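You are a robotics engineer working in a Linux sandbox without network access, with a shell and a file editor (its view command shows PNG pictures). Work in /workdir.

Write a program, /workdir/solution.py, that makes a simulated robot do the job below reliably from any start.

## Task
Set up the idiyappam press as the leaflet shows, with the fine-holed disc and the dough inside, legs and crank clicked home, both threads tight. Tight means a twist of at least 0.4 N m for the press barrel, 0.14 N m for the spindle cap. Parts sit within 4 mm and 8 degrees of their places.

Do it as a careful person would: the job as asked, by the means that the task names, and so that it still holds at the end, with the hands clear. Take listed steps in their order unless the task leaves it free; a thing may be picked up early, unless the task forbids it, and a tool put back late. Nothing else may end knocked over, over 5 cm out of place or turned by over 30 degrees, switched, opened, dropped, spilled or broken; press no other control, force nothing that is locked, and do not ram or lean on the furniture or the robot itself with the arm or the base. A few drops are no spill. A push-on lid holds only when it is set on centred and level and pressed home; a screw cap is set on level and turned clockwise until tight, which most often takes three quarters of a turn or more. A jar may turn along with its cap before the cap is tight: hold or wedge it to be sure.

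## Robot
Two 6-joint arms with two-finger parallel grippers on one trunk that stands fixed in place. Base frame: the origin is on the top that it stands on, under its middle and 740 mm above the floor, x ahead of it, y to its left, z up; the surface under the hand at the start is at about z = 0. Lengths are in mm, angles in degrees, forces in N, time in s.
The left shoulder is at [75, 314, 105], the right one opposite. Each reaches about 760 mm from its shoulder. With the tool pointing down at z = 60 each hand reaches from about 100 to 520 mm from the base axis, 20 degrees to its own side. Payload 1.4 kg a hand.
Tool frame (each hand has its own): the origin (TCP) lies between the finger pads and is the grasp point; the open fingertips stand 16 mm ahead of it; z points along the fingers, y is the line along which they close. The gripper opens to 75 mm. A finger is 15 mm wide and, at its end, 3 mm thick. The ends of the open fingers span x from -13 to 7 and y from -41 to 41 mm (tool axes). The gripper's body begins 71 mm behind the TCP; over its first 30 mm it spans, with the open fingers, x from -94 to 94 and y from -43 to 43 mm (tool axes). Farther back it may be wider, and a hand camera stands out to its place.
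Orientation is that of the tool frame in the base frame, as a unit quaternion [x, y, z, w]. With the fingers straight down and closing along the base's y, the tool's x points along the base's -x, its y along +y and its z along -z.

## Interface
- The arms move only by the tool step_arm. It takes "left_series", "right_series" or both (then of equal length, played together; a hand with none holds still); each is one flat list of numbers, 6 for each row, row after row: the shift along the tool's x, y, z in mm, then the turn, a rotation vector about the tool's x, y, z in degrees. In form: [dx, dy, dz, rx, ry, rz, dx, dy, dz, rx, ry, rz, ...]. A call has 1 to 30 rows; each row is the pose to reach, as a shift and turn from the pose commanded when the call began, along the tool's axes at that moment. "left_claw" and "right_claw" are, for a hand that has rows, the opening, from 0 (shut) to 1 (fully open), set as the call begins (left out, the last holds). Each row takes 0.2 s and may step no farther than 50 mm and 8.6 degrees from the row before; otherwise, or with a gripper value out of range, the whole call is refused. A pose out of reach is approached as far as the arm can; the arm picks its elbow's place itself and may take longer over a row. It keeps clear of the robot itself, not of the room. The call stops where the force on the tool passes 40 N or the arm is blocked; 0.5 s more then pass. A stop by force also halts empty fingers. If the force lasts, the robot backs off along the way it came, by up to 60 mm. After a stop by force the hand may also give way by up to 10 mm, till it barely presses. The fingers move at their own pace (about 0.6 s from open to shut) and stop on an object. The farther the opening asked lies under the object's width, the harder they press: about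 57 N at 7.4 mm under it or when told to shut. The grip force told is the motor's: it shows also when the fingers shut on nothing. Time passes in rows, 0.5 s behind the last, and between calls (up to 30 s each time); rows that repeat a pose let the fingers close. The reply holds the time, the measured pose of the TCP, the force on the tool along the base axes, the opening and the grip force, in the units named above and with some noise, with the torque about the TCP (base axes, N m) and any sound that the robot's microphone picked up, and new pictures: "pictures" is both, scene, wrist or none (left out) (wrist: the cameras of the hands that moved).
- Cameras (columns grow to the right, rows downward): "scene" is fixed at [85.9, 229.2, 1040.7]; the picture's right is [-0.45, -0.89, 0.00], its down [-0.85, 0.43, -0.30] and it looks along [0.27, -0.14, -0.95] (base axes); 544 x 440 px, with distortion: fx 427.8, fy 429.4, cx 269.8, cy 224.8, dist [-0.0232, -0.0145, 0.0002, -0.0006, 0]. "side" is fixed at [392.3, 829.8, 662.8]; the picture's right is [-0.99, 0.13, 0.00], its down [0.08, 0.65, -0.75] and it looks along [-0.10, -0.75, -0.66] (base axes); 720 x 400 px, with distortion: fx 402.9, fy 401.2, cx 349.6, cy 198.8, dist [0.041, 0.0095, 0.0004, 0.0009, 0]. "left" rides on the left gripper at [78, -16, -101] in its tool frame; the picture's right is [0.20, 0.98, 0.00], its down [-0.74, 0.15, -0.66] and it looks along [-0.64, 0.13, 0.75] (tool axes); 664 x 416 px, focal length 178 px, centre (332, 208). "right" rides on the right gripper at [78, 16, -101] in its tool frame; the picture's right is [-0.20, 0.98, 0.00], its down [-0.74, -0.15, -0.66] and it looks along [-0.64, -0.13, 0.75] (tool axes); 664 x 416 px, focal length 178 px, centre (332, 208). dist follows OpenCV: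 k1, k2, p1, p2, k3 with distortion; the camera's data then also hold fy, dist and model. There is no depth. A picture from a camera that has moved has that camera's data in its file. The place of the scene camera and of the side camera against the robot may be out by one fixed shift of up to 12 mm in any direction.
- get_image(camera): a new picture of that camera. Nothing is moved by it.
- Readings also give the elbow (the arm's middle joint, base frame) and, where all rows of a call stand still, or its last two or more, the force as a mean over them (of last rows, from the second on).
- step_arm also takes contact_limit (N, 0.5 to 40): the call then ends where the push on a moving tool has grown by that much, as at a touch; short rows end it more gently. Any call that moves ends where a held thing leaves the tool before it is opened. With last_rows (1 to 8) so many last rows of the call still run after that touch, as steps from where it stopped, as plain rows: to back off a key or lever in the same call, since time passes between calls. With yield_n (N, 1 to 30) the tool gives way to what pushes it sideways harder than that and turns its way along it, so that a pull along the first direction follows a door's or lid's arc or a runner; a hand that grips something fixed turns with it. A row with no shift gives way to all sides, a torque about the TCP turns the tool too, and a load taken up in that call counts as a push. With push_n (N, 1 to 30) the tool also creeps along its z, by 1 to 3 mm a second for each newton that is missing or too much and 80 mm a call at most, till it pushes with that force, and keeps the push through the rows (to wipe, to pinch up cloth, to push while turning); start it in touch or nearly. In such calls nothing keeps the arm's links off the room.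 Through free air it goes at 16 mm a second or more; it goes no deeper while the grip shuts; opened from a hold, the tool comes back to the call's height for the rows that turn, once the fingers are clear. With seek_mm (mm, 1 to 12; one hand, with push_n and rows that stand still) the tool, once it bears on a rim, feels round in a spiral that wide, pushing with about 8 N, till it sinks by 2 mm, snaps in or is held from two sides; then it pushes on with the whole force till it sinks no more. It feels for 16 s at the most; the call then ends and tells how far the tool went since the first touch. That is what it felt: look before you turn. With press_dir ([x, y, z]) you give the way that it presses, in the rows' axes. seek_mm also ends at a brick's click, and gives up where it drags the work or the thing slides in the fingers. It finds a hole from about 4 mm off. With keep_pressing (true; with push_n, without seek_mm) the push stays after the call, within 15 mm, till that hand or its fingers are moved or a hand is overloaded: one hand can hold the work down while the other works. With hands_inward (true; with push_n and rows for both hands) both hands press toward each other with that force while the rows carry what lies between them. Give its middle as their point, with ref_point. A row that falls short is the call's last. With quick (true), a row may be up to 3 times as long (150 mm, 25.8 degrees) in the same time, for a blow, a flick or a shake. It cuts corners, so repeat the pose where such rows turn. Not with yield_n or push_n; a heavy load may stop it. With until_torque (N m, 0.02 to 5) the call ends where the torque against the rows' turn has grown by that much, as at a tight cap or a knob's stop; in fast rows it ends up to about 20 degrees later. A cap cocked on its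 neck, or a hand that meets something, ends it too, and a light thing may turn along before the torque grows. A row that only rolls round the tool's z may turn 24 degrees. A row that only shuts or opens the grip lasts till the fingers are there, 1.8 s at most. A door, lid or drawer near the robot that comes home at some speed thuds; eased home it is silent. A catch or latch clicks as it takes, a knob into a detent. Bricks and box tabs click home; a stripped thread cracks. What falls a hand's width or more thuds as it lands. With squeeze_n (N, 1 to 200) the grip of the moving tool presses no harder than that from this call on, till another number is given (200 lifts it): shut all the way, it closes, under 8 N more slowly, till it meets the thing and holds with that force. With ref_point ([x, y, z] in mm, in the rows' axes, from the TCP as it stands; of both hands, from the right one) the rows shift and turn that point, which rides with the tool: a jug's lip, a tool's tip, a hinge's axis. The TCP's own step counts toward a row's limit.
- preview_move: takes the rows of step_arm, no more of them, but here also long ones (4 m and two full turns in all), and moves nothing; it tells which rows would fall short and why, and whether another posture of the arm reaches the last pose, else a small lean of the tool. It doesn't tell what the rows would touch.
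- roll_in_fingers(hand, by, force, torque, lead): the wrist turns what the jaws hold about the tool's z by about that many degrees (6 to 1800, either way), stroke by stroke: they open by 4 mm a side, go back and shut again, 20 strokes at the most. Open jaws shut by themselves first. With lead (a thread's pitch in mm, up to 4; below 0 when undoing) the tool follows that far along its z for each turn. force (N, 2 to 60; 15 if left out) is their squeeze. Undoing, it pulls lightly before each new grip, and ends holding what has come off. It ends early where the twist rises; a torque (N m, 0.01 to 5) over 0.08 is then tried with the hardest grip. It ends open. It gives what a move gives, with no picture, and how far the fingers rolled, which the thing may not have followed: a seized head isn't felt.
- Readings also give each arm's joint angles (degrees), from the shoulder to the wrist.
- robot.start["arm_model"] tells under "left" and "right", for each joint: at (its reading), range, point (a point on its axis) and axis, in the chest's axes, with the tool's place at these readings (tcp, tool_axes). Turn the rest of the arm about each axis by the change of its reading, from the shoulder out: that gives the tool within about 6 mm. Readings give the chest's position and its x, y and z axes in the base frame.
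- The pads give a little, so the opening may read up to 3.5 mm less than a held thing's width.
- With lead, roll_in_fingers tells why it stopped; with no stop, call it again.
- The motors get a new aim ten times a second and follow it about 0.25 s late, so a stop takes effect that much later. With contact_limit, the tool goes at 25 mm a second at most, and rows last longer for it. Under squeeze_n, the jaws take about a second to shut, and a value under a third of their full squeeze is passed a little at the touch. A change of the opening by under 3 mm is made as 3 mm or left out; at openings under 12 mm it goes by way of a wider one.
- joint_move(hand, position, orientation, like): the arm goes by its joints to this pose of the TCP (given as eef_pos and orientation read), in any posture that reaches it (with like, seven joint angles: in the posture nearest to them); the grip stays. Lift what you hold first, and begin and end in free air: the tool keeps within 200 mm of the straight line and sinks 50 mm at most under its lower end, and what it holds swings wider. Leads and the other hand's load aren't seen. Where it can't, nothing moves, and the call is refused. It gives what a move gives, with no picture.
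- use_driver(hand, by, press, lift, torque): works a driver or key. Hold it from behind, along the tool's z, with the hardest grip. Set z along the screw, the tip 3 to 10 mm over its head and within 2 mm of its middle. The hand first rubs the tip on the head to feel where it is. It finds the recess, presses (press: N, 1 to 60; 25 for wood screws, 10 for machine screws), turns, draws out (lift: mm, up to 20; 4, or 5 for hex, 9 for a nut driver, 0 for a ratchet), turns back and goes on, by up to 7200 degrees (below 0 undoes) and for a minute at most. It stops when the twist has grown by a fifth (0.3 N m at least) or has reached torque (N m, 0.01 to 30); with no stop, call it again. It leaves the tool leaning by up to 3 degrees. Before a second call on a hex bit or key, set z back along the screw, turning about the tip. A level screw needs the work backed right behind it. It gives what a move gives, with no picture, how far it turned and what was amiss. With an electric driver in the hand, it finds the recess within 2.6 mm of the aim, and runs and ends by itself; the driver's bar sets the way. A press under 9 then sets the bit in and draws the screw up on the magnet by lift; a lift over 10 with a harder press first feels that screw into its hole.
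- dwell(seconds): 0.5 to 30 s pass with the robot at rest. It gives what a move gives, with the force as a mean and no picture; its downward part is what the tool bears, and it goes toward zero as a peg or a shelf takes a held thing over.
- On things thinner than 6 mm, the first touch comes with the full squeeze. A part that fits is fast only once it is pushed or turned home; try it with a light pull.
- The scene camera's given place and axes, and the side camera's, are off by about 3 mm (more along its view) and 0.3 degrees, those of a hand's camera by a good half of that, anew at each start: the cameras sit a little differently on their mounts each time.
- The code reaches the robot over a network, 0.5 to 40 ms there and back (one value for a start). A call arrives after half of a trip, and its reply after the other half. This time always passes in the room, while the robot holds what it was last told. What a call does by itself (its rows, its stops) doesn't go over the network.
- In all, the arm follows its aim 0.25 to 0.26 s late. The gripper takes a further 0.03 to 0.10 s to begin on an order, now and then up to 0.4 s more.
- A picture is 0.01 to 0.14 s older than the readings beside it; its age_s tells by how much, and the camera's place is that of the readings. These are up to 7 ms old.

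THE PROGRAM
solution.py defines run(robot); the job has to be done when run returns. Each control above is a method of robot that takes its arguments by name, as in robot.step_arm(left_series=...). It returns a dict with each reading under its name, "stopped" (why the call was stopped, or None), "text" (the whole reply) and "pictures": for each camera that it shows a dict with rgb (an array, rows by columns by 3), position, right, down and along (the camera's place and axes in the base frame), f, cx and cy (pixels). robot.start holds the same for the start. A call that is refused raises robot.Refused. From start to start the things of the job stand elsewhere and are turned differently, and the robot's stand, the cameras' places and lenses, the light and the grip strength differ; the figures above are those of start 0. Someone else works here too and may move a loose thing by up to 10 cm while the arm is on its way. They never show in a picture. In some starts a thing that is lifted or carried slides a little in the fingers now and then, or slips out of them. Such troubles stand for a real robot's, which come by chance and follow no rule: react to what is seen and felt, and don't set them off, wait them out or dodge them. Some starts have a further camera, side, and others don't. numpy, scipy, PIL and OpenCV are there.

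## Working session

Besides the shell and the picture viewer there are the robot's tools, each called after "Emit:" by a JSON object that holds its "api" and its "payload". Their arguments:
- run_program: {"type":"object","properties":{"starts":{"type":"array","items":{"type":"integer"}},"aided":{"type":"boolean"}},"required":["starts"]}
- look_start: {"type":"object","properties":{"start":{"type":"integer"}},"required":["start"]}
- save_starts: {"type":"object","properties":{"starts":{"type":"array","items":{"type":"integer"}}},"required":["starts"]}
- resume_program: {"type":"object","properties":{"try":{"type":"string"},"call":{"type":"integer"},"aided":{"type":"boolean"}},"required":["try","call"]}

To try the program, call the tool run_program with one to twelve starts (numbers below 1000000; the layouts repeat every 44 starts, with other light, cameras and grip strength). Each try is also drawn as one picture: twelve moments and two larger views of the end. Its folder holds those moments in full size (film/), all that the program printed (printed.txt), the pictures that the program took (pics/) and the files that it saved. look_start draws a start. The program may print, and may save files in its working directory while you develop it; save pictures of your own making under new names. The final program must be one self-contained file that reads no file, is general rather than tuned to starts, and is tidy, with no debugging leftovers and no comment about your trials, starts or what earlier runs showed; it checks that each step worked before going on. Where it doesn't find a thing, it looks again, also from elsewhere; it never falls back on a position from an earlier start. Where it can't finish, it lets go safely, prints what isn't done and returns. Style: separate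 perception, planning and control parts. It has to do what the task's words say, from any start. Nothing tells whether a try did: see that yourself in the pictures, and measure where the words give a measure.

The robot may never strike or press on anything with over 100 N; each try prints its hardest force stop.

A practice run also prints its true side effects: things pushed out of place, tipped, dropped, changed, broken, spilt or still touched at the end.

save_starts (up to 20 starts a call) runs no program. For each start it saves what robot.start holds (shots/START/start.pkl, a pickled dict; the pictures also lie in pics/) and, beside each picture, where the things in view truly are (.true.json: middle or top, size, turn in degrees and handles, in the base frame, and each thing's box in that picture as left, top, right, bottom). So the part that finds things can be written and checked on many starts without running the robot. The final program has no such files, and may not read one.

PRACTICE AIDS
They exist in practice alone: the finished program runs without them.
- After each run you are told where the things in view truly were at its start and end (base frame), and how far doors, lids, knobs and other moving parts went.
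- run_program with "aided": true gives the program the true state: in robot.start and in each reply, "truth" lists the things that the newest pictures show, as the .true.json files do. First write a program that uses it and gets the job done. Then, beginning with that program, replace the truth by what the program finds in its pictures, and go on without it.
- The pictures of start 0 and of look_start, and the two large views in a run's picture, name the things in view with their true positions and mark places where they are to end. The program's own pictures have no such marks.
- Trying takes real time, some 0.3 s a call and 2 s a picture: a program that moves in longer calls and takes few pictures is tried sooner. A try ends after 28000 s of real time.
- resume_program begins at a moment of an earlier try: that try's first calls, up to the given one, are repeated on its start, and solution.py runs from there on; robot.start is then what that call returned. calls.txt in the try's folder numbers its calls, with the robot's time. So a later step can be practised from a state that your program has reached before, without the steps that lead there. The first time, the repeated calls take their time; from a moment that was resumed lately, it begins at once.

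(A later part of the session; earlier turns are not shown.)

View /workdir/tmp/a.png

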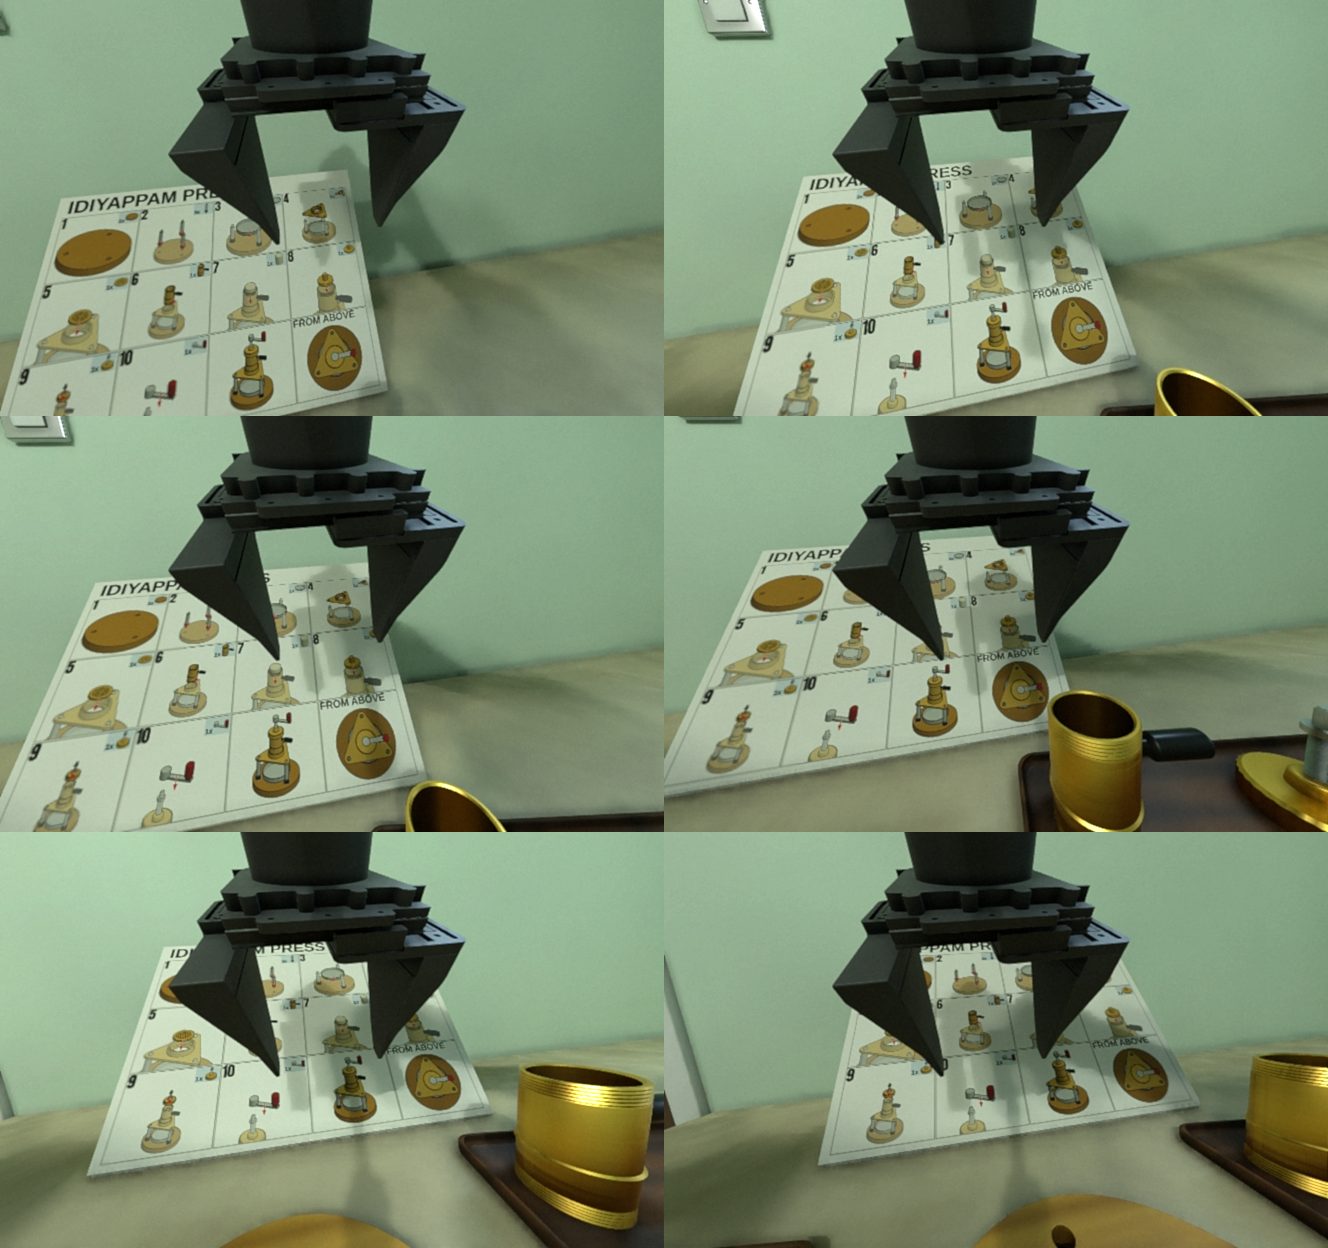

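```bash
cd /workdir; python3 - <<'E'
import cv2,numpy as np
def L(f,g=1.5): return cv2.convertScaleAbs(cv2.rotate(cv2.imread(f'runs/003_start0/pics/{f}.png'),cv2.ROTATE_180),alpha=g)
a=L('023_right')[170:416,0:440]
cv2.imwrite('tmp/a.png',cv2.resize(a,None,fx=3.5,fy=3.5,interpolation=cv2.INTER_CUBIC))
fs=['043_right','047_right','050_right','053_right','064_left','067_left','070_left','074_left']
ims=[L(f) for f in fs]
cv2.imwrite('tmp/b.png',np.vstack([np.hstack(ims[r*2:r*2+2]) for r in range(4)]))
E
```

```text
(no output)
```

View /workdir/tmp/a.png

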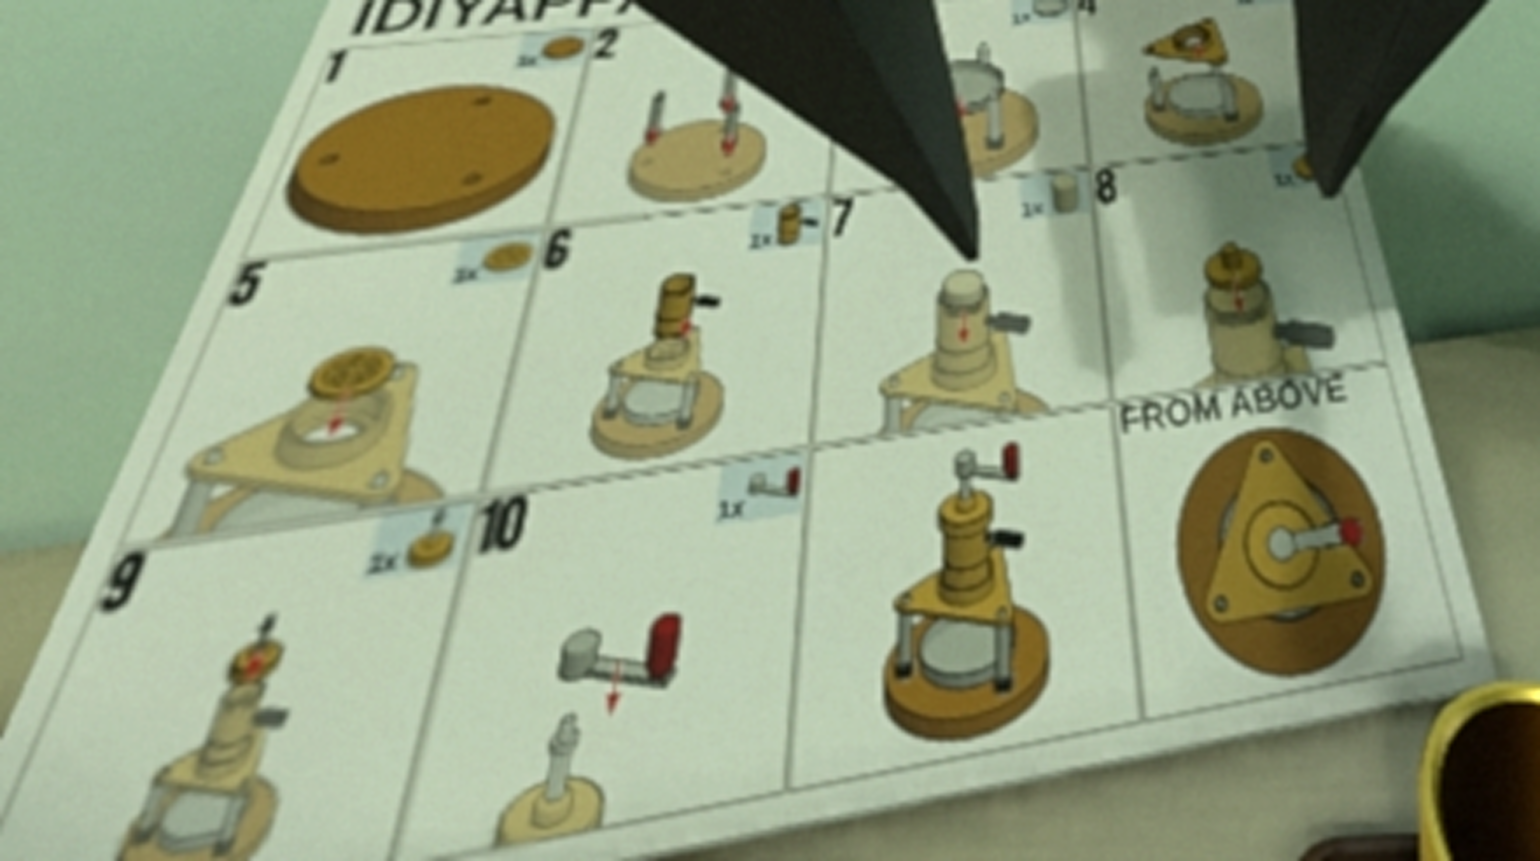

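View /workdir/tmp/b.png

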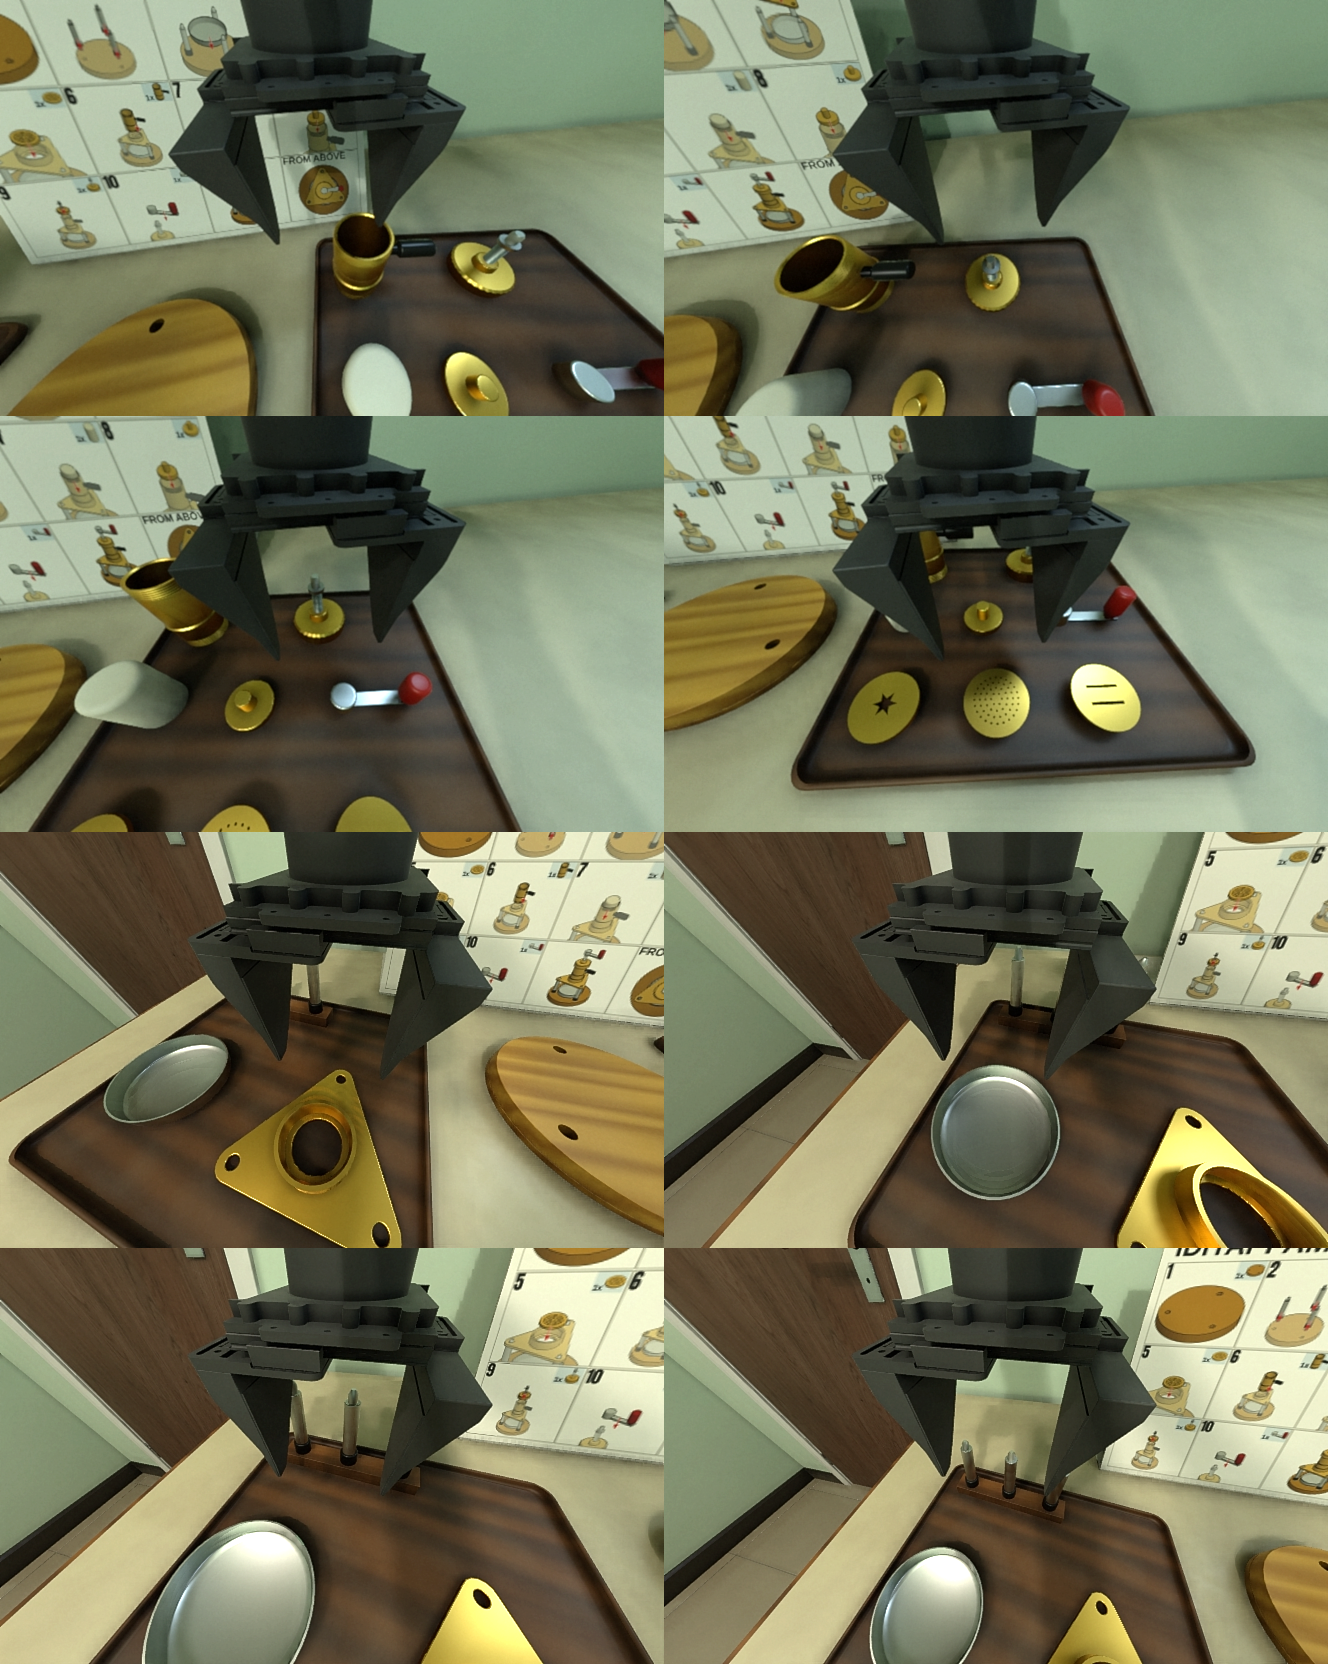

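```bash
cd /workdir
python3 - <<'E'
import pickle,numpy as np
from scipy.spatial.transform import Rotation as Rot
np.set_printoptions(precision=2,suppress=True)
for s in (0,1,2,3):
  d=pickle.load(open(f'shots/{s}/start.pkl','rb'))
  for h in ('left','right'):
    m=d['arm_model'][h]
    at=np.array(m['at']);P=np.array(m['point']);A=np.array(m['axis'])
    zero=np.array([0,0,0,90,0,90,0.])
    R=np.eye(3);t=np.zeros(3);out=[]
    for i in range(7):
        if i==2: continue
        out.append((R@P[i]+t,R@A[i]))
        Ri=Rot.from_rotvec(A[i]/np.linalg.norm(A[i])*np.radians(zero[i]-at[i])).as_matrix()
        t=t+R@(P[i]-Ri@P[i]);R=R@Ri
    print(s,h,[str(o[0]) for o in out],R@np.array(m['tcp'])+t)
    if s==0: print([str(o[1]) for o in out],R@np.array(m['tool_axes']).T)
E
```

```text
0 left ['[ 60.  300.  -40.9]', '[ 80.03 299.98  -0.  ]', '[ 80.05 299.98 264.04]', '[324.94 299.99 324.02]', '[399.   300.02 363.52]', '[434.25 300.02 324.08]'] [565.23 300.08 280.12]
['[ 0.  0. -1.]', '[-0.  1.  0.]', '[-0.  1. -0.]', '[-0.  1.  0.]', '[-0. -0.  1.]', '[-1. -0. -0.]'] [[-0. -0.  1.]
 [ 0.  1.  0.]
 [-1.  0.  0.]]
0 right ['[  60.  -300.   -40.9]', '[  80.   -299.97    0.  ]', '[  80.03 -299.96  264.04]', '[ 325.02 -300.02  323.99]', '[ 398.97 -300.04  363.52]', '[ 434.27 -300.02  323.95]'] [ 565.25 -300.04  279.95]
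['[0. 0. 1.]', '[0. 1. 0.]', '[0. 1. 0.]', '[0. 1. 0.]', '[-0. -0. -1.]', '[ 1. -0. -0.]'] [[-0.  0.  1.]
 [-0.  1. -0.]
 [-1. -0. -0.]]
1 left ['[ 60.  300.  -40.9]', '[ 80.   299.99   0.  ]', '[ 79.98 300.02 264.08]', '[325.02 299.97 324.07]', '[399.   300.03 363.55]', '[434.33 299.96 324.05]'] [565.39 299.95 280.01]
1 right ['[  60.  -300.   -40.9]', '[  80.   -299.97   -0.  ]', '[  80.03 -299.94  264.  ]', '[ 324.97 -299.94  324.03]', '[ 399.01 -300.06  363.59]', '[ 434.25 -300.01  324.02]'] [ 565.3  -299.97  280.07]
2 left ['[ 60.  300.  -40.9]', '[ 80.01 299.99   0.  ]', '[ 80.02 299.96 264.03]', '[325.   299.94 323.95]', '[398.94 300.01 363.48]', '[434.3  299.92 323.95]'] [565.23 299.94 279.85]
2 right ['[  60.  -300.   -40.9]', '[  80.   -299.96    0.  ]', '[  79.98 -299.99  264.  ]', '[ 325.02 -300.01  324.02]', '[ 399.   -300.02  363.49]', '[ 434.35 -299.97  324.03]'] [ 565.32 -299.99  280.  ]
3 left ['[ 60.  300.  -40.9]', '[ 80.   299.98  -0.  ]', '[ 79.92 300.   264.01]', '[324.96 299.94 324.06]', '[398.97 299.97 363.58]', '[434.29 299.97 324.08]'] [565.35 299.91 280.1 ]
3 right ['[  60.  -300.   -40.9]', '[  80.   -299.97    0.  ]', '[  80.   -299.96  264.  ]', '[ 324.96 -300.01  324.  ]', '[ 398.89 -300.03  363.57]', '[ 434.23 -300.    324.01]'] [ 565.19 -300.05  280.08]
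```

```bash
cd /workdir; cat > dev/kin.py <<'E'
import numpy as np
from scipy.spatial.transform import Rotation as Rot
def rz(a):
    c,s=np.cos(np.radians(a)),np.sin(np.radians(a)); return np.array([[c,-s,0],[s,c,0],[0,0,1.]])
def ry(a):
    c,s=np.cos(np.radians(a)),np.sin(np.radians(a)); return np.array([[c,0,s],[0,1.,0],[-s,0,c]])
def rx(a):
    c,s=np.cos(np.radians(a)),np.sin(np.radians(a)); return np.array([[1.,0,0],[0,c,-s],[0,s,c]])
DOWN = np.diag([-1.,1,-1])
T0=ry(90)
BASE={'left':np.array([60,300,105.]),'right':np.array([60,-300,105.])}
LO=np.array([-148,-88,-88,-88,-88,-118.]);HI=np.array([148,118,85,88,88,118.])
def canon(h,j):
    s=-1 if h=='left' else 1
    return np.array([s*j[0],j[1],j[3]-90,j[4],s*(j[5]-90),s*j[6]])
def fk(h,q,links=False):
    R=rz(q[0]);p=BASE[h]+R@[20,0,0];L=[p]
    R=R@ry(q[1]);p=p+R@[0,0,264];L.append(p)
    R=R@ry(q[2]);p=p+R@[245,0,60];L.append(p)
    R=R@ry(q[3]);p=p+R@[74,0,0];L.append(p)
    R=R@rz(-q[4])@rx(q[5])@T0;p=p+R@[44,0,166.3]
    return (p,R,L) if links else (p,R)
def ik(h,p,R):
    W=p-R@[44,0,166.3]-BASE[h]
    q1=np.degrees(np.arctan2(W[1],W[0]))
    M=rz(-q1)@R@T0.T
    a5=-np.degrees(np.arcsin(np.clip(M[1,0],-1,1)))
    ph=np.degrees(np.arctan2(-M[2,0],M[0,0]))
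    a6=np.degrees(np.arctan2(-M[1,2],M[1,1]))
    r=np.hypot(W[0],W[1])-20-74*np.cos(np.radians(ph)); z=W[2]+74*np.sin(np.radians(ph))
    d=np.hypot(r,z);l1=264;l2=np.hypot(245,60)
    if d>l1+l2-0.5: return None
    a=np.degrees(np.arccos((l1*l1+d*d-l2*l2)/(2*l1*d)))
    q2=90-np.degrees(np.arctan2(z,r))-a
    e=np.array([r-l1*np.sin(np.radians(q2)),z-l1*np.cos(np.radians(q2))])
    f=np.degrees(np.arctan2(60,245)-np.arctan2(e[1],e[0]))
    return np.array([q1,q2,f-q2,ph-f,a5,a6])
def margin(h,p,R):
    q=ik(h,np.array(p,float),R)
    if q is None: return -99
    return min((q-LO).min(),(HI-q).min(),q[2]+76-12)
def tool(yaw,tilt): return rz(yaw)@ry(-tilt)@DOWN
E
python3 - <<'E'
import sys; sys.path.insert(0,'dev')
from kin import *
import pickle
L=pickle.load(open('runs/003_start0/log.pkl','rb'))
np.set_printoptions(precision=2,suppress=True)
for tag,r in L[::9]:
    if 'clock' not in r: continue
    for h in ('left','right'):
        q=canon(h,r[h+'_joint angles']);p,R=fk(h,q);Rm=Rot.from_quat(r[h+'_orientation']).as_matrix()
        print(h,p-r[h+'_eef_pos'],Rot.from_matrix(R@Rm.T).as_rotvec(degrees=True),ik(h,p,R)-q)
print('min tilt (margin 4deg) by radial / z')
for z in (20,60,100,130,160,180,200,220,240,260,280):
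    print(z,[next((t for t in range(-40,91) if margin('right',[60+r,-300,z],tool(0,t))>4),None) for r in range(200,650,40)])
print(list(range(200,650,40)))
E
```

```text
left [-0.07  0.18 -0.01] [ 0.11 -0.02 -0.06] [-0.  0. -0.  0.  0. -0.]
right [-0.17  0.08 -0.19] [-0.03  0.04 -0.02] [-0.  0. -0.  0. -0. -0.]
left [-0.07  0.18 -0.01] [ 0.11 -0.02 -0.06] [-0.  0. -0.  0.  0. -0.]Traceback (most recent call last):
  File "<stdin>", line 10, in <module>
TypeError: unsupported operand type(s) for -: 'NoneType' and 'float'
```

```bash
cd /workdir; python3 - <<'E'
import sys; sys.path.insert(0,'dev')
from kin import *
import pickle
L=pickle.load(open('runs/003_start0/log.pkl','rb'))
np.set_printoptions(precision=2,suppress=True)
E=[]
for tag,r in L:
    if 'clock' not in r: continue
    for h in ('left','right'):
        q=canon(h,r[h+'_joint angles']);p,R=fk(h,q);Rm=Rot.from_quat(r[h+'_orientation']).as_matrix()
        E.append(np.r_[p-r[h+'_eef_pos'],Rot.from_matrix(R@Rm.T).as_rotvec(degrees=True)])
print(np.mean(E,0),np.std(E,0))
print('min tilt (margin 4deg) by radial / z')
for z in (20,60,100,130,160,180,200,220,240,260,280):
    print(z,[next((t for t in range(-40,91) if margin('right',[60+r,-300,z],tool(0,t))>4),None) for r in range(200,650,40)])
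print(list(range(200,650,40)))
E
```

```text
[-0.04  0.09 -0.01  0.05 -0.01 -0.03] [0.18 0.17 0.19 0.06 0.05 0.05]
min tilt (margin 4deg) by radial / z
20 [-40, -35, -28, -22, -16, -10, -3, 5, 14, 23, 32, 42]
60 [-31, -26, -21, -16, -10, -5, 1, 8, 18, 26, 35, 44]
100 [-19, -16, -12, -8, -4, 1, 6, 13, 22, 30, 39, 48]
130 [-9, -8, -6, -3, 1, 6, 11, 17, 25, 34, 42, 50]
160 [0, 0, 1, 3, 7, 10, 15, 21, 29, 37, 45, 54]
180 [6, 5, 6, 8, 10, 14, 18, 24, 32, 40, 48, 56]
200 [12, 10, 10, 12, 14, 17, 21, 27, 35, 43, 50, 58]
220 [17, 15, 15, 16, 18, 21, 25, 31, 38, 45, 53, 61]
240 [23, 20, 19, 20, 22, 24, 28, 34, 41, 48, 56, 64]
260 [27, 25, 24, 24, 25, 28, 32, 38, 45, 51, 59, 66]
280 [32, 29, 28, 28, 29, 32, 35, 41, 48, 55, 62, 69]
[200, 240, 280, 320, 360, 400, 440, 480, 520, 560, 600, 640]
```

```bash
cd /workdir; cat > dev/base1.py <<'E'
import sys; sys.path.insert(0,'/workdir/dev')
import numpy as np, pickle, os, cv2
from kin import *
def rv(R): return Rot.from_matrix(R).as_rotvec(degrees=True)
def mat(v): return Rot.from_rotvec(v,degrees=True).as_matrix()
np.set_printoptions(precision=1,suppress=True,linewidth=200)
def heading(h,p): return np.degrees(np.arctan2(p[1]-BASE[h][1],p[0]-BASE[h][0]))
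class Bot:
    def __init__(s,robot):
        s.r=robot; s.last=dict(robot.start); s.log=[]; s.pics=[]
        s.cmd={h:s.pose(h) for h in BASE}
    def pose(s,h):
        return np.array(s.last[h+'_eef_pos'],float), Rot.from_quat(s.last[h+'_orientation']).as_matrix()
    def q(s,h): return canon(h,s.last[h+'_joint angles'])
    def keep(s,rep,tag=''):
        s.last={**s.last,**rep}
        s.log.append((tag,{k:v for k,v in rep.items() if k!='pictures'},dict(s.cmd)))
        return rep
    def jm(s,h,p,R):
        s.cmd[h]=(np.array(p,float),R)
        return s.keep(s.r.joint_move(hand=h,position=[float(x) for x in p],orientation=[float(x) for x in Rot.from_matrix(R).as_quat()]),'jm')
    def rows(s,h,poses,**kw):
        for i in range(0,len(poses),30):
            p0,R0=s.cmd[h]
            part=poses[i:i+30]
            kw[h+'_series']=[float(x) for p,R in part for x in np.r_[R0.T@(p-p0),rv(R0.T@R)]]
            r=s.r.step_arm(**kw)
            s.cmd[h]=part[-1]
            s.keep(r,'rows')
            if r['stopped'] or 'out of reach' in r['text']:
                print('  STOP',r['stopped'],[l for l in r['text'].split('\n') if 'reach' in l])
                s.cmd[h]=s.pose(h); break
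        return r
    def line(s,h,p,R=None,step=25,rstep=6,hold=0,**kw):
        p0,R0=s.cmd[h]; p=np.array(p,float)
        if R is None: R=R0
        w=rv(R@R0.T)
        n=int(max(1,np.ceil(np.linalg.norm(p-p0)/step),np.ceil(np.linalg.norm(w)/rstep)))
        return s.rows(h,[(p0+(p-p0)*(i+1)/n,mat(w*(i+1)/n)@R0) for i in range(n)]+[(p,R)]*hold,**kw)
    def joint(s,h,p,R,hold=1,**kw):
        q0=ik(h,*s.cmd[h]);q1=ik(h,np.array(p,float),R)
        n=1
        while True:
            P=[fk(h,q0+(q1-q0)*i/n) for i in range(n+1)]
            if all(np.linalg.norm(a[0]-b[0])<30 and np.linalg.norm(rv(a[1]@b[1].T))<7 for a,b in zip(P,P[1:])): break
            n+=1
        return s.rows(h,P[1:]+[P[-1]]*hold,**kw)
    def look(s,cam,tag=''):
        r=s.r.get_image(camera=cam)
        d=dict(r['pictures'][cam]); d.update(cam=cam,tag=tag,truth=r.get('truth'),state={k:v for k,v in s.last.items() if k.startswith(('left','right','clock'))},cmd=dict(s.cmd))
        s.pics.append(d); return d
    def save(s):
        pickle.dump((s.log,s.pics),open('log.pkl','wb'))
def mintilt(h,p,yaw,t0=0,m=5):
    return next((t for t in range(t0,91) if margin(h,p,tool(yaw,t))>m),None)
E
cat > solution.py <<'E'
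import sys; sys.path.insert(0,'/workdir/dev')
from base1 import *
def run(robot):
    b=Bot(robot)
    T={t['name']:np.array(t['centre']) for t in robot.start['truth']}
    B=T['round press board']
    rng=np.random.default_rng(1)
    park={'left':([250,420,200],tool(32,20)),'right':([250,-420,200],tool(-32,20))}
    for h in park:
        p,R=b.pose(h); b.jm(h,p+[0,0,15],R)
        b.joint(h,*park[h])
    b.look('scene')
    for h,sg in (('right',-1),('left',1)):
        n=0
        while n<30:
            p=np.array([rng.uniform(300,450),B[1]+sg*rng.uniform(-60,330),rng.uniform(135,230)])
            yaw=heading(h,p)+rng.uniform(-50,50)
            if abs(yaw)>70: continue
            t=mintilt(h,p,yaw,int(rng.uniform(-5,25)))
            if t is None or t>35: continue
            r=b.joint(h,p,tool(yaw,t)); pp,RR=b.pose(h)
            print(h,n,p,round(yaw),t,'err',pp-p,rv(RR@tool(yaw,t).T),'dq',b.q(h)-ik(h,p,tool(yaw,t)),r[h+'_contact_force'])
            b.look(h,'cal'); n+=1
        b.joint(h,*park[h])
    # one gripper seen by the other
    b.joint('left',[330,130,200],tool(-70,40))
    for yaw,t,claw in ((0,25,1),(0,25,0),(40,25,1),(80,25,1),(-20,25,1)):
        b.joint('right',[330,-40,150],tool(yaw,t),hold=4,right_claw=claw)
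        b.look('left','grip'); b.look('right','grip'); b.look('side','grip')
    b.joint('left',*park['left'])
    # small steps
    b.joint('right',[360,0,150],tool(45,25))
    for ax in range(3):
        for sg in (1,-1):
            out=[]
            for i in range(8):
                p=b.cmd['right'][0].copy();p[ax]+=sg*1.0
                b.line('right',p); out.append(b.pose('right')[0]-[360,0,150])
            print(ax,sg,*out)
    b.save()
E
```

```text
(no output)
```

Emit:
{"api": "run_program", "payload": {"starts": [0,3], "aided": true}}

```text
start 0: the program ran to its end; ended at 218 s after 198 calls; force stops 0; side effects: none; picture: runs/004_start0/film.png
truly, at the start (base frame, mm): round press board middle [360.0, 74.0, 10.0], turned -86.0 degrees; noodle dish middle [302.0, 459.0, 14.0], turned -96.0 degrees; three-cornered bracket middle [291.0, 306.0, 15.0], turned -96.0 degrees; fine-holed disc middle [254.0, -168.0, 16.0], turned -98.0 degrees; rice dough roll middle [355.0, -92.0, 31.0], turned -98.0 degrees; brass piston middle [339.0, -169.0, 16.0], turned -98.0 degrees; press leg middle [441.0, 464.0, 54.0], turned -96.0 degrees; press leg middle [435.0, 410.0, 54.0], turned -96.0 degrees; press leg middle [430.0, 355.0, 54.0], turned -96.0 degrees; press barrel middle [436.0, -128.0, 44.0], turned -98.0 degrees; spindle cap middle [420.0, -241.0, 39.0], turned -98.0 degrees; press crank middle [325.0, -275.0, 23.0], turned -98.0 degrees; dark tray middle [340.0, -199.0, 7.0], turned -98.0 degrees; slotted disc middle [243.0, -247.0, 16.0], turned -98.0 degrees; dark tray middle [333.0, 370.0, 10.0], turned -96.0 degrees; star-holed disc middle [264.0, -88.0, 16.0], turned -98.0 degrees
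truly, at the end (base frame, mm): round press board middle [360.0, 74.0, 10.0], turned -86.0 degrees; noodle dish middle [302.0, 459.0, 14.0], turned -96.0 degrees; three-cornered bracket middle [291.0, 306.0, 15.0], turned -96.0 degrees; fine-holed disc middle [254.0, -168.0, 16.0], turned -98.0 degrees; rice dough roll middle [355.0, -92.0, 31.0], turned -98.0 degrees; brass piston middle [339.0, -169.0, 16.0], turned -98.0 degrees; press leg middle [441.0, 464.0, 54.0], turned -96.0 degrees; press leg middle [435.0, 410.0, 54.0], turned -96.0 degrees; press leg middle [430.0, 355.0, 54.0], turned -96.0 degrees; press barrel middle [436.0, -128.0, 44.0], turned -98.0 degrees; spindle cap middle [420.0, -241.0, 39.0], turned -98.0 degrees; press crank middle [325.0, -275.0, 23.0], turned -98.0 degrees; star-holed disc middle [264.0, -88.0, 16.0], turned -98.0 degrees; dark tray middle [333.0, 370.0, 10.0], turned -96.0 degrees; dark tray middle [340.0, -199.0, 7.0], turned -98.0 degrees; press leaflet middle [619.0, 62.0, 133.0], turned -90.0 degrees
 0.4] dq [-0.3  0.4  0.9 -0.6 -0.5 -0.5] [0.6, -1.0, -2.7]
left 17 [358.  146.3 218.1] -35 17 err [-3.2  1.6 -0.1] [ 0.   0.3 -0.4] dq [ 0.  -0.5  0.6  0.2  0.3  0.4] [-3.3, 2.3, -3.8]
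left 18 [439.  256.7 146.1] -45 8 err [-4.6  1.   2.6] [0.4 0.2 0.5] dq [-0.  -0.9  0.8  0.3 -0.4 -0.5] [-4.4, 0.0, -2.2]
left 19 [313.8 260.4 193.6] -56 19 err [3.1 0.1 0.2] [ 0.3 -0.1  0.4] dq [-0.1  0.6 -0.5 -0.2 -0.4 -0.5] [3.2, -0.3, 2.5]
left 20 [418.  371.  198.7] 30 15 err [-1.6 -2.8  0.7] [-0.3 -0.2 -0.7] dq [-0.2 -0.6  0.6 -0.1  0.4  0.4] [-4.5, -1.2, -3.6]
left 21 [303.6  39.6 226.6] -32 23 err [-0.7 -0.3 -3.2] [0.3 0.8 0.2] dq [ 0.1  0.5 -0.   0.3  0.3 -0.3] [3.2, -2.7, 2.8]
left 22 [352.4 308.5 141.2] -32 3 err [-0.  -0.4 -1.5] [0.2 0.3 0.1] dq [-0.1  0.3  0.  -0.  -0.2 -0.2] [4.1, -1.7, 1.1]
left 23 [382.5 231.4 182.4] -20 12 err [-0.3  2.1 -0.2] [-0.  -0.2 -0.2] dq [ 0.3 -0.5  0.6 -0.4 -0.   0.5] [-4.4, 1.9, -3.2]
left 24 [445.  192.7 214.6] -60 27 err [-1.9 -0.3  0.4] [ 0.1 -0.1  0.3] dq [-0.2 -0.7  1.  -0.5 -0.3 -0.5] [-1.3, 0.2, -1.4]
left 25 [384.1 255.9 158.8] -18 23 err [ 0.6 -2.2 -1.2] [-0.1  0.8 -0.7] dq [-0.3  0.9 -0.8  0.6  0.4  0.3] [4.2, -1.7, 1.6]
left 26 [397.3 242.1 141.2] -55 2 err [-1.5  0.3  0.9] [-0.3 -0.1  0.5] dq [ 0.2 -0.6  0.5 -0.2  0.3 -0.3] [-4.8, 1.5, -3.2]
left 27 [320.7 397.7 135.3] 7 -3 err [ 3.7 -0.7 -1.9] [-0.5  0.1 -0.7] dq [-0.2  0.9 -0.6 -0.   0.4  0.5] [3.6, 0.3, 1.7]
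left 28 [340.8 238.8 211.5] -36 15 err [ 0.2  1.3 -5.4] [0.3 0.8 0.6] dq [ 0.2  0.4  0.8 -0.3 -0.3 -0.4] [2.0, 0.6, -0.5]
left 29 [423.7 304.9 147. ] 31 19 err [-1.5 -2.2  6.1] [-0.3 -0.6 -0.8] dq [-0.2 -0.8 -0.3  0.4  0.4  0.6] [-0.2, -0.3, 2.1]
0 1 [-2.6 -2.   0.6] [-1.6 -1.9  0.8] [-0.7 -2.   0.1] [ 0.5 -1.7  0.6] [ 1.7 -1.3  0.1] [ 2.9 -1.5  0.2] [ 3.  -1.5  0.3] [ 5.4 -0.7  1. ]
0 -1 [ 5.3 -0.6  1.2] [ 5.  -0.3  1.3] [ 5.1 -0.4  1.3] [4.8 0.2 1.1] [3.8 0.8 1.3] [3.7 0.4 0.6] [ 2.6  0.2 -0.6] [ 2.4 -0.2 -1.2]
1 1 [ 1.   0.4 -1.9] [ 0.6  1.  -2.1] [ 0.5  1.  -2.2] [-0.3  1.9 -2. ] [-0.7  2.4 -2.1] [-1.1  3.  -2.1] [-1.4  4.2 -0.9] [-1.1  5.8  0.4]
1 -1 [-1.1  5.7  0.6] [-0.7  5.4  0.5] [-0.3  4.9  0.8] [0.2 4.4 0.6] [-0.3  4.1 -0.1] [-0.7  3.2 -1. ] [-0.8  3.2 -1.1] [-1.   2.3 -2.5]
2 1 [-1.   2.2 -2.5] [-0.9  2.2 -2.5] [-0.7  1.9 -2.3] [-1.   1.5 -2.5] [-1.4  1.4 -2.4] [-0.9  1.4  0.2] [-0.9  1.4  0.3] [-1.1  1.2  1.8]
2 -1 [-0.9  1.   1.9] [-1.   1.2  1.8] [-1.   1.2  1.9] [-0.8  1.1  1.9] [-0.8  1.5  1.5] [-1.1  1.2 -0.6] [-1.   1.1 -0.5] [-0.7  1.5 -1.5]

start 3: the program ran to its end; ended at 211 s after 198 calls; force stops 0; side effects: none; picture: runs/004_start3/film.png
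truly, at the start (base frame, mm): round press board middle [344.0, -40.0, 10.0], turned -92.0 degrees; noodle dish middle [324.0, 313.0, 14.0], turned -92.0 degrees; three-cornered bracket middle [325.0, 160.0, 15.0], turned -92.0 degrees; fine-holed disc middle [228.0, -287.0, 16.0], turned -87.0 degrees; rice dough roll middle [313.0, -195.0, 31.0], turned -87.0 degrees; brass piston middle [312.0, -273.0, 16.0], turned -87.0 degrees; press leg middle [462.0, 329.0, 54.0], turned -92.0 degrees; press leg middle [460.0, 274.0, 54.0], turned -92.0 degrees; press leg middle [459.0, 219.0, 54.0], turned -92.0 degrees; press barrel middle [399.0, -215.0, 44.0], turned -87.0 degrees; spindle cap middle [405.0, -328.0, 39.0], turned -87.0 degrees; press crank middle [318.0, -380.0, 23.0], turned -87.0 degrees; dark tray middle [361.0, 227.0, 10.0], turned -92.0 degrees; dark tray middle [319.0, -303.0, 7.0], turned -87.0 degrees; slotted disc middle [232.0, -367.0, 16.0], turned -87.0 degrees; star-holed disc middle [224.0, -207.0, 16.0], turned -87.0 degrees
truly, at the end (base frame, mm): round press board middle [344.0, -40.0, 10.0], turned -92.0 degrees; noodle dish middle [324.0, 313.0, 14.0], turned -92.0 degrees; three-cornered bracket middle [325.0, 160.0, 15.0], turned -92.0 degrees; fine-holed disc middle [228.0, -287.0, 16.0], turned -87.0 degrees; rice dough roll middle [313.0, -195.0, 31.0], turned -87.0 degrees; brass piston middle [312.0, -273.0, 16.0], turned -87.0 degrees; press leg middle [462.0, 329.0, 54.0], turned -92.0 degrees; press leg middle [460.0, 274.0, 54.0], turned -92.0 degrees; press leg middle [459.0, 219.0, 54.0], turned -92.0 degrees; press barrel middle [399.0, -215.0, 44.0], turned -87.0 degrees; spindle cap middle [405.0, -328.0,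 39.0], turned -87.0 degrees; press crank middle [318.0, -380.0, 23.0], turned -87.0 degrees; press leaflet middle [617.0, -8.0, 133.0], turned -91.0 degrees; dark tray middle [361.0, 227.0, 10.0], turned -92.0 degrees; star-holed disc middle [224.0, -207.0, 16.0], turned -87.0 degrees; dark tray middle [319.0, -303.0, 7.0], turned -87.0 degrees
4  0.4  0.4] dq [ 0.3 -1.4  2.  -0.5  0.4 -0.6] [-2.5, 3.9, -1.3]
left 17 [362.2  80.7 219. ] -54 20 err [ 3.6 -3.  -2.1] [ 0.1 -0.3  0.1] dq [-0.1  0.8 -0.5 -0.5 -0.2 -0.1] [4.4, -3.3, 3.8]
left 18 [350.7 -48.5 171.7] -66 21 err [-1.9  3.9  3.3] [ 0.1  0.  -0.1] dq [ 0.2 -0.9  0.7  0.3  0.2  0.3] [-4.1, 4.8, -2.9]
left 19 [362.8 -68.  223. ] -38 31 err [0.2 1.3 2.8] [-0.3 -0.1 -0.3] dq [ 0.2 -0.4  0.1 -0.   0.2  0.3] [-4.1, 7.0, -5.9]
left 20 [317.   81.7 143.7] -27 13 err [-2.  -1.3 -2.9] [ 0.8  0.4 -0.5] dq [-0.6  0.5 -0.1  0.3 -0.4 -0.1] [5.1, -6.3, 3.1]
left 21 [304.8 214.9 209.7] 22 18 err [ 3.  -4.2  0.1] [-0.3 -0.2 -0.8] dq [-0.4  0.6 -0.5 -0.5  0.4  0.3] [2.6, -1.4, 2.7]
left 22 [444.7 151.8 225. ] -36 24 err [-6.6  1.7 -0.5] [0.4 0.5 0.4] dq [-0.2 -1.4  2.2 -0.2 -0.4 -0.5] [-4.4, 0.8, -4.0]
left 23 [309.8 -35.2 161.3] -48 13 err [-1.1  0.1  4.6] [-1.1 -0.3 -0.2] dq [ 0.  -1.2  0.9 -0.7  0.4  0.1] [1.5, -3.3, 3.0]
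left 24 [374.8  65.5 189.7] 10 20 err [-0.2 -2.2 -3.5] [ 0.2  0.5 -0.6] dq [-0.1  0.5  0.1 -0.2  0.3  0.5] [0.2, -1.3, 0.8]
left 25 [425.6 -78.2 171.6] -40 32 err [-1.6  3.1  3. ] [0.2 0.3 0.7] dq [ 0.  -0.4 -0.2  0.8 -0.4 -0.5] [-4.8, 5.4, -3.4]
left 26 [337.5  55.7 225. ] -26 20 err [ 0.9 -7.3 -2.5] [-0.4 -0.3 -1. ] dq [-0.7  0.6 -0.2 -0.9  0.2  0.2] [3.0, -4.1, 3.8]
left 27 [340.8 124.8 211.5] -55 16 err [ 1.1 -2.2 -3.5] [ 0.3 -0.1  0.1] dq [-0.4  0.3  0.4 -0.7 -0.3 -0.3] [-1.0, -0.9, -1.4]
left 28 [423.7 190.9 147. ] 14 19 err [-2.3 -2.4  5.1] [-0.4 -0.5 -0.9] dq [-0.3 -0.9 -0.   0.1  0.3  0.3] [1.4, -0.7, 2.7]
left 29 [326.7 144.5 153.7] -56 9 err [ 2.5 -0.  -1.9] [ 0.2 -0.3  0.7] dq [ 0.1  0.3 -0.  -0.5 -0.4 -0.6] [0.6, 0.7, -0.8]
0 1 [-1.3 -2.3  1.3] [-1.1 -2.2  0.8] [ 0.  -2.9  1. ] [ 1.8 -2.5  0.6] [ 2.  -2.5  0.2] [ 2.4 -2.1  1. ] [ 4.3 -2.   1. ] [ 5.4 -1.4  0.8]
0 -1 [ 5.2 -1.3  0.9] [ 5.2 -1.2  0.8] [ 4.8 -0.9  0.8] [ 4.6 -0.7  0.8] [ 4.  -0.4  0.5] [ 3.7 -0.2  0.5] [ 2.9 -1.1 -1.1] [ 1.9 -1.2 -2.8]
1 1 [ 1.2 -0.7 -3. ] [ 1.1 -0.6 -3.1] [ 0.3  0.3 -3. ] [-0.1  0.7 -3.2] [-0.5  1.  -2.9] [-0.9  2.1 -2.3] [ 0.   3.1 -0.5] [-0.1  4.6  1.2]
1 -1 [0.  4.5 1.2] [0.2 4.3 1.2] [0.4 4.1 1.2] [0.4 4.2 1.1] [0.5 4.  1.1] [ 0.3  2.3 -0.6] [ 0.2  2.4 -0.7] [-0.2  1.4 -2.4]
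2 1 [ 0.3  0.7 -2.3] [ 0.3  0.7 -2.2] [ 0.4  0.6 -2.2] [ 0.3  0.5 -2.2] [ 0.1  0.  -2.5] [-0.1  0.5 -0.4] [0.2 0.6 0.7] [-0.1 -0.   1.4]
2 -1 [-0.3  0.2  1.4] [-0.1 -0.   1.5] [-0.3  0.2  1.4] [-0.1  0.1  1.4] [0.1 0.2 1.5] [0.  0.5 0.7] [0.3 0.6 0. ] [ 0.1  0.6 -2.2]
```

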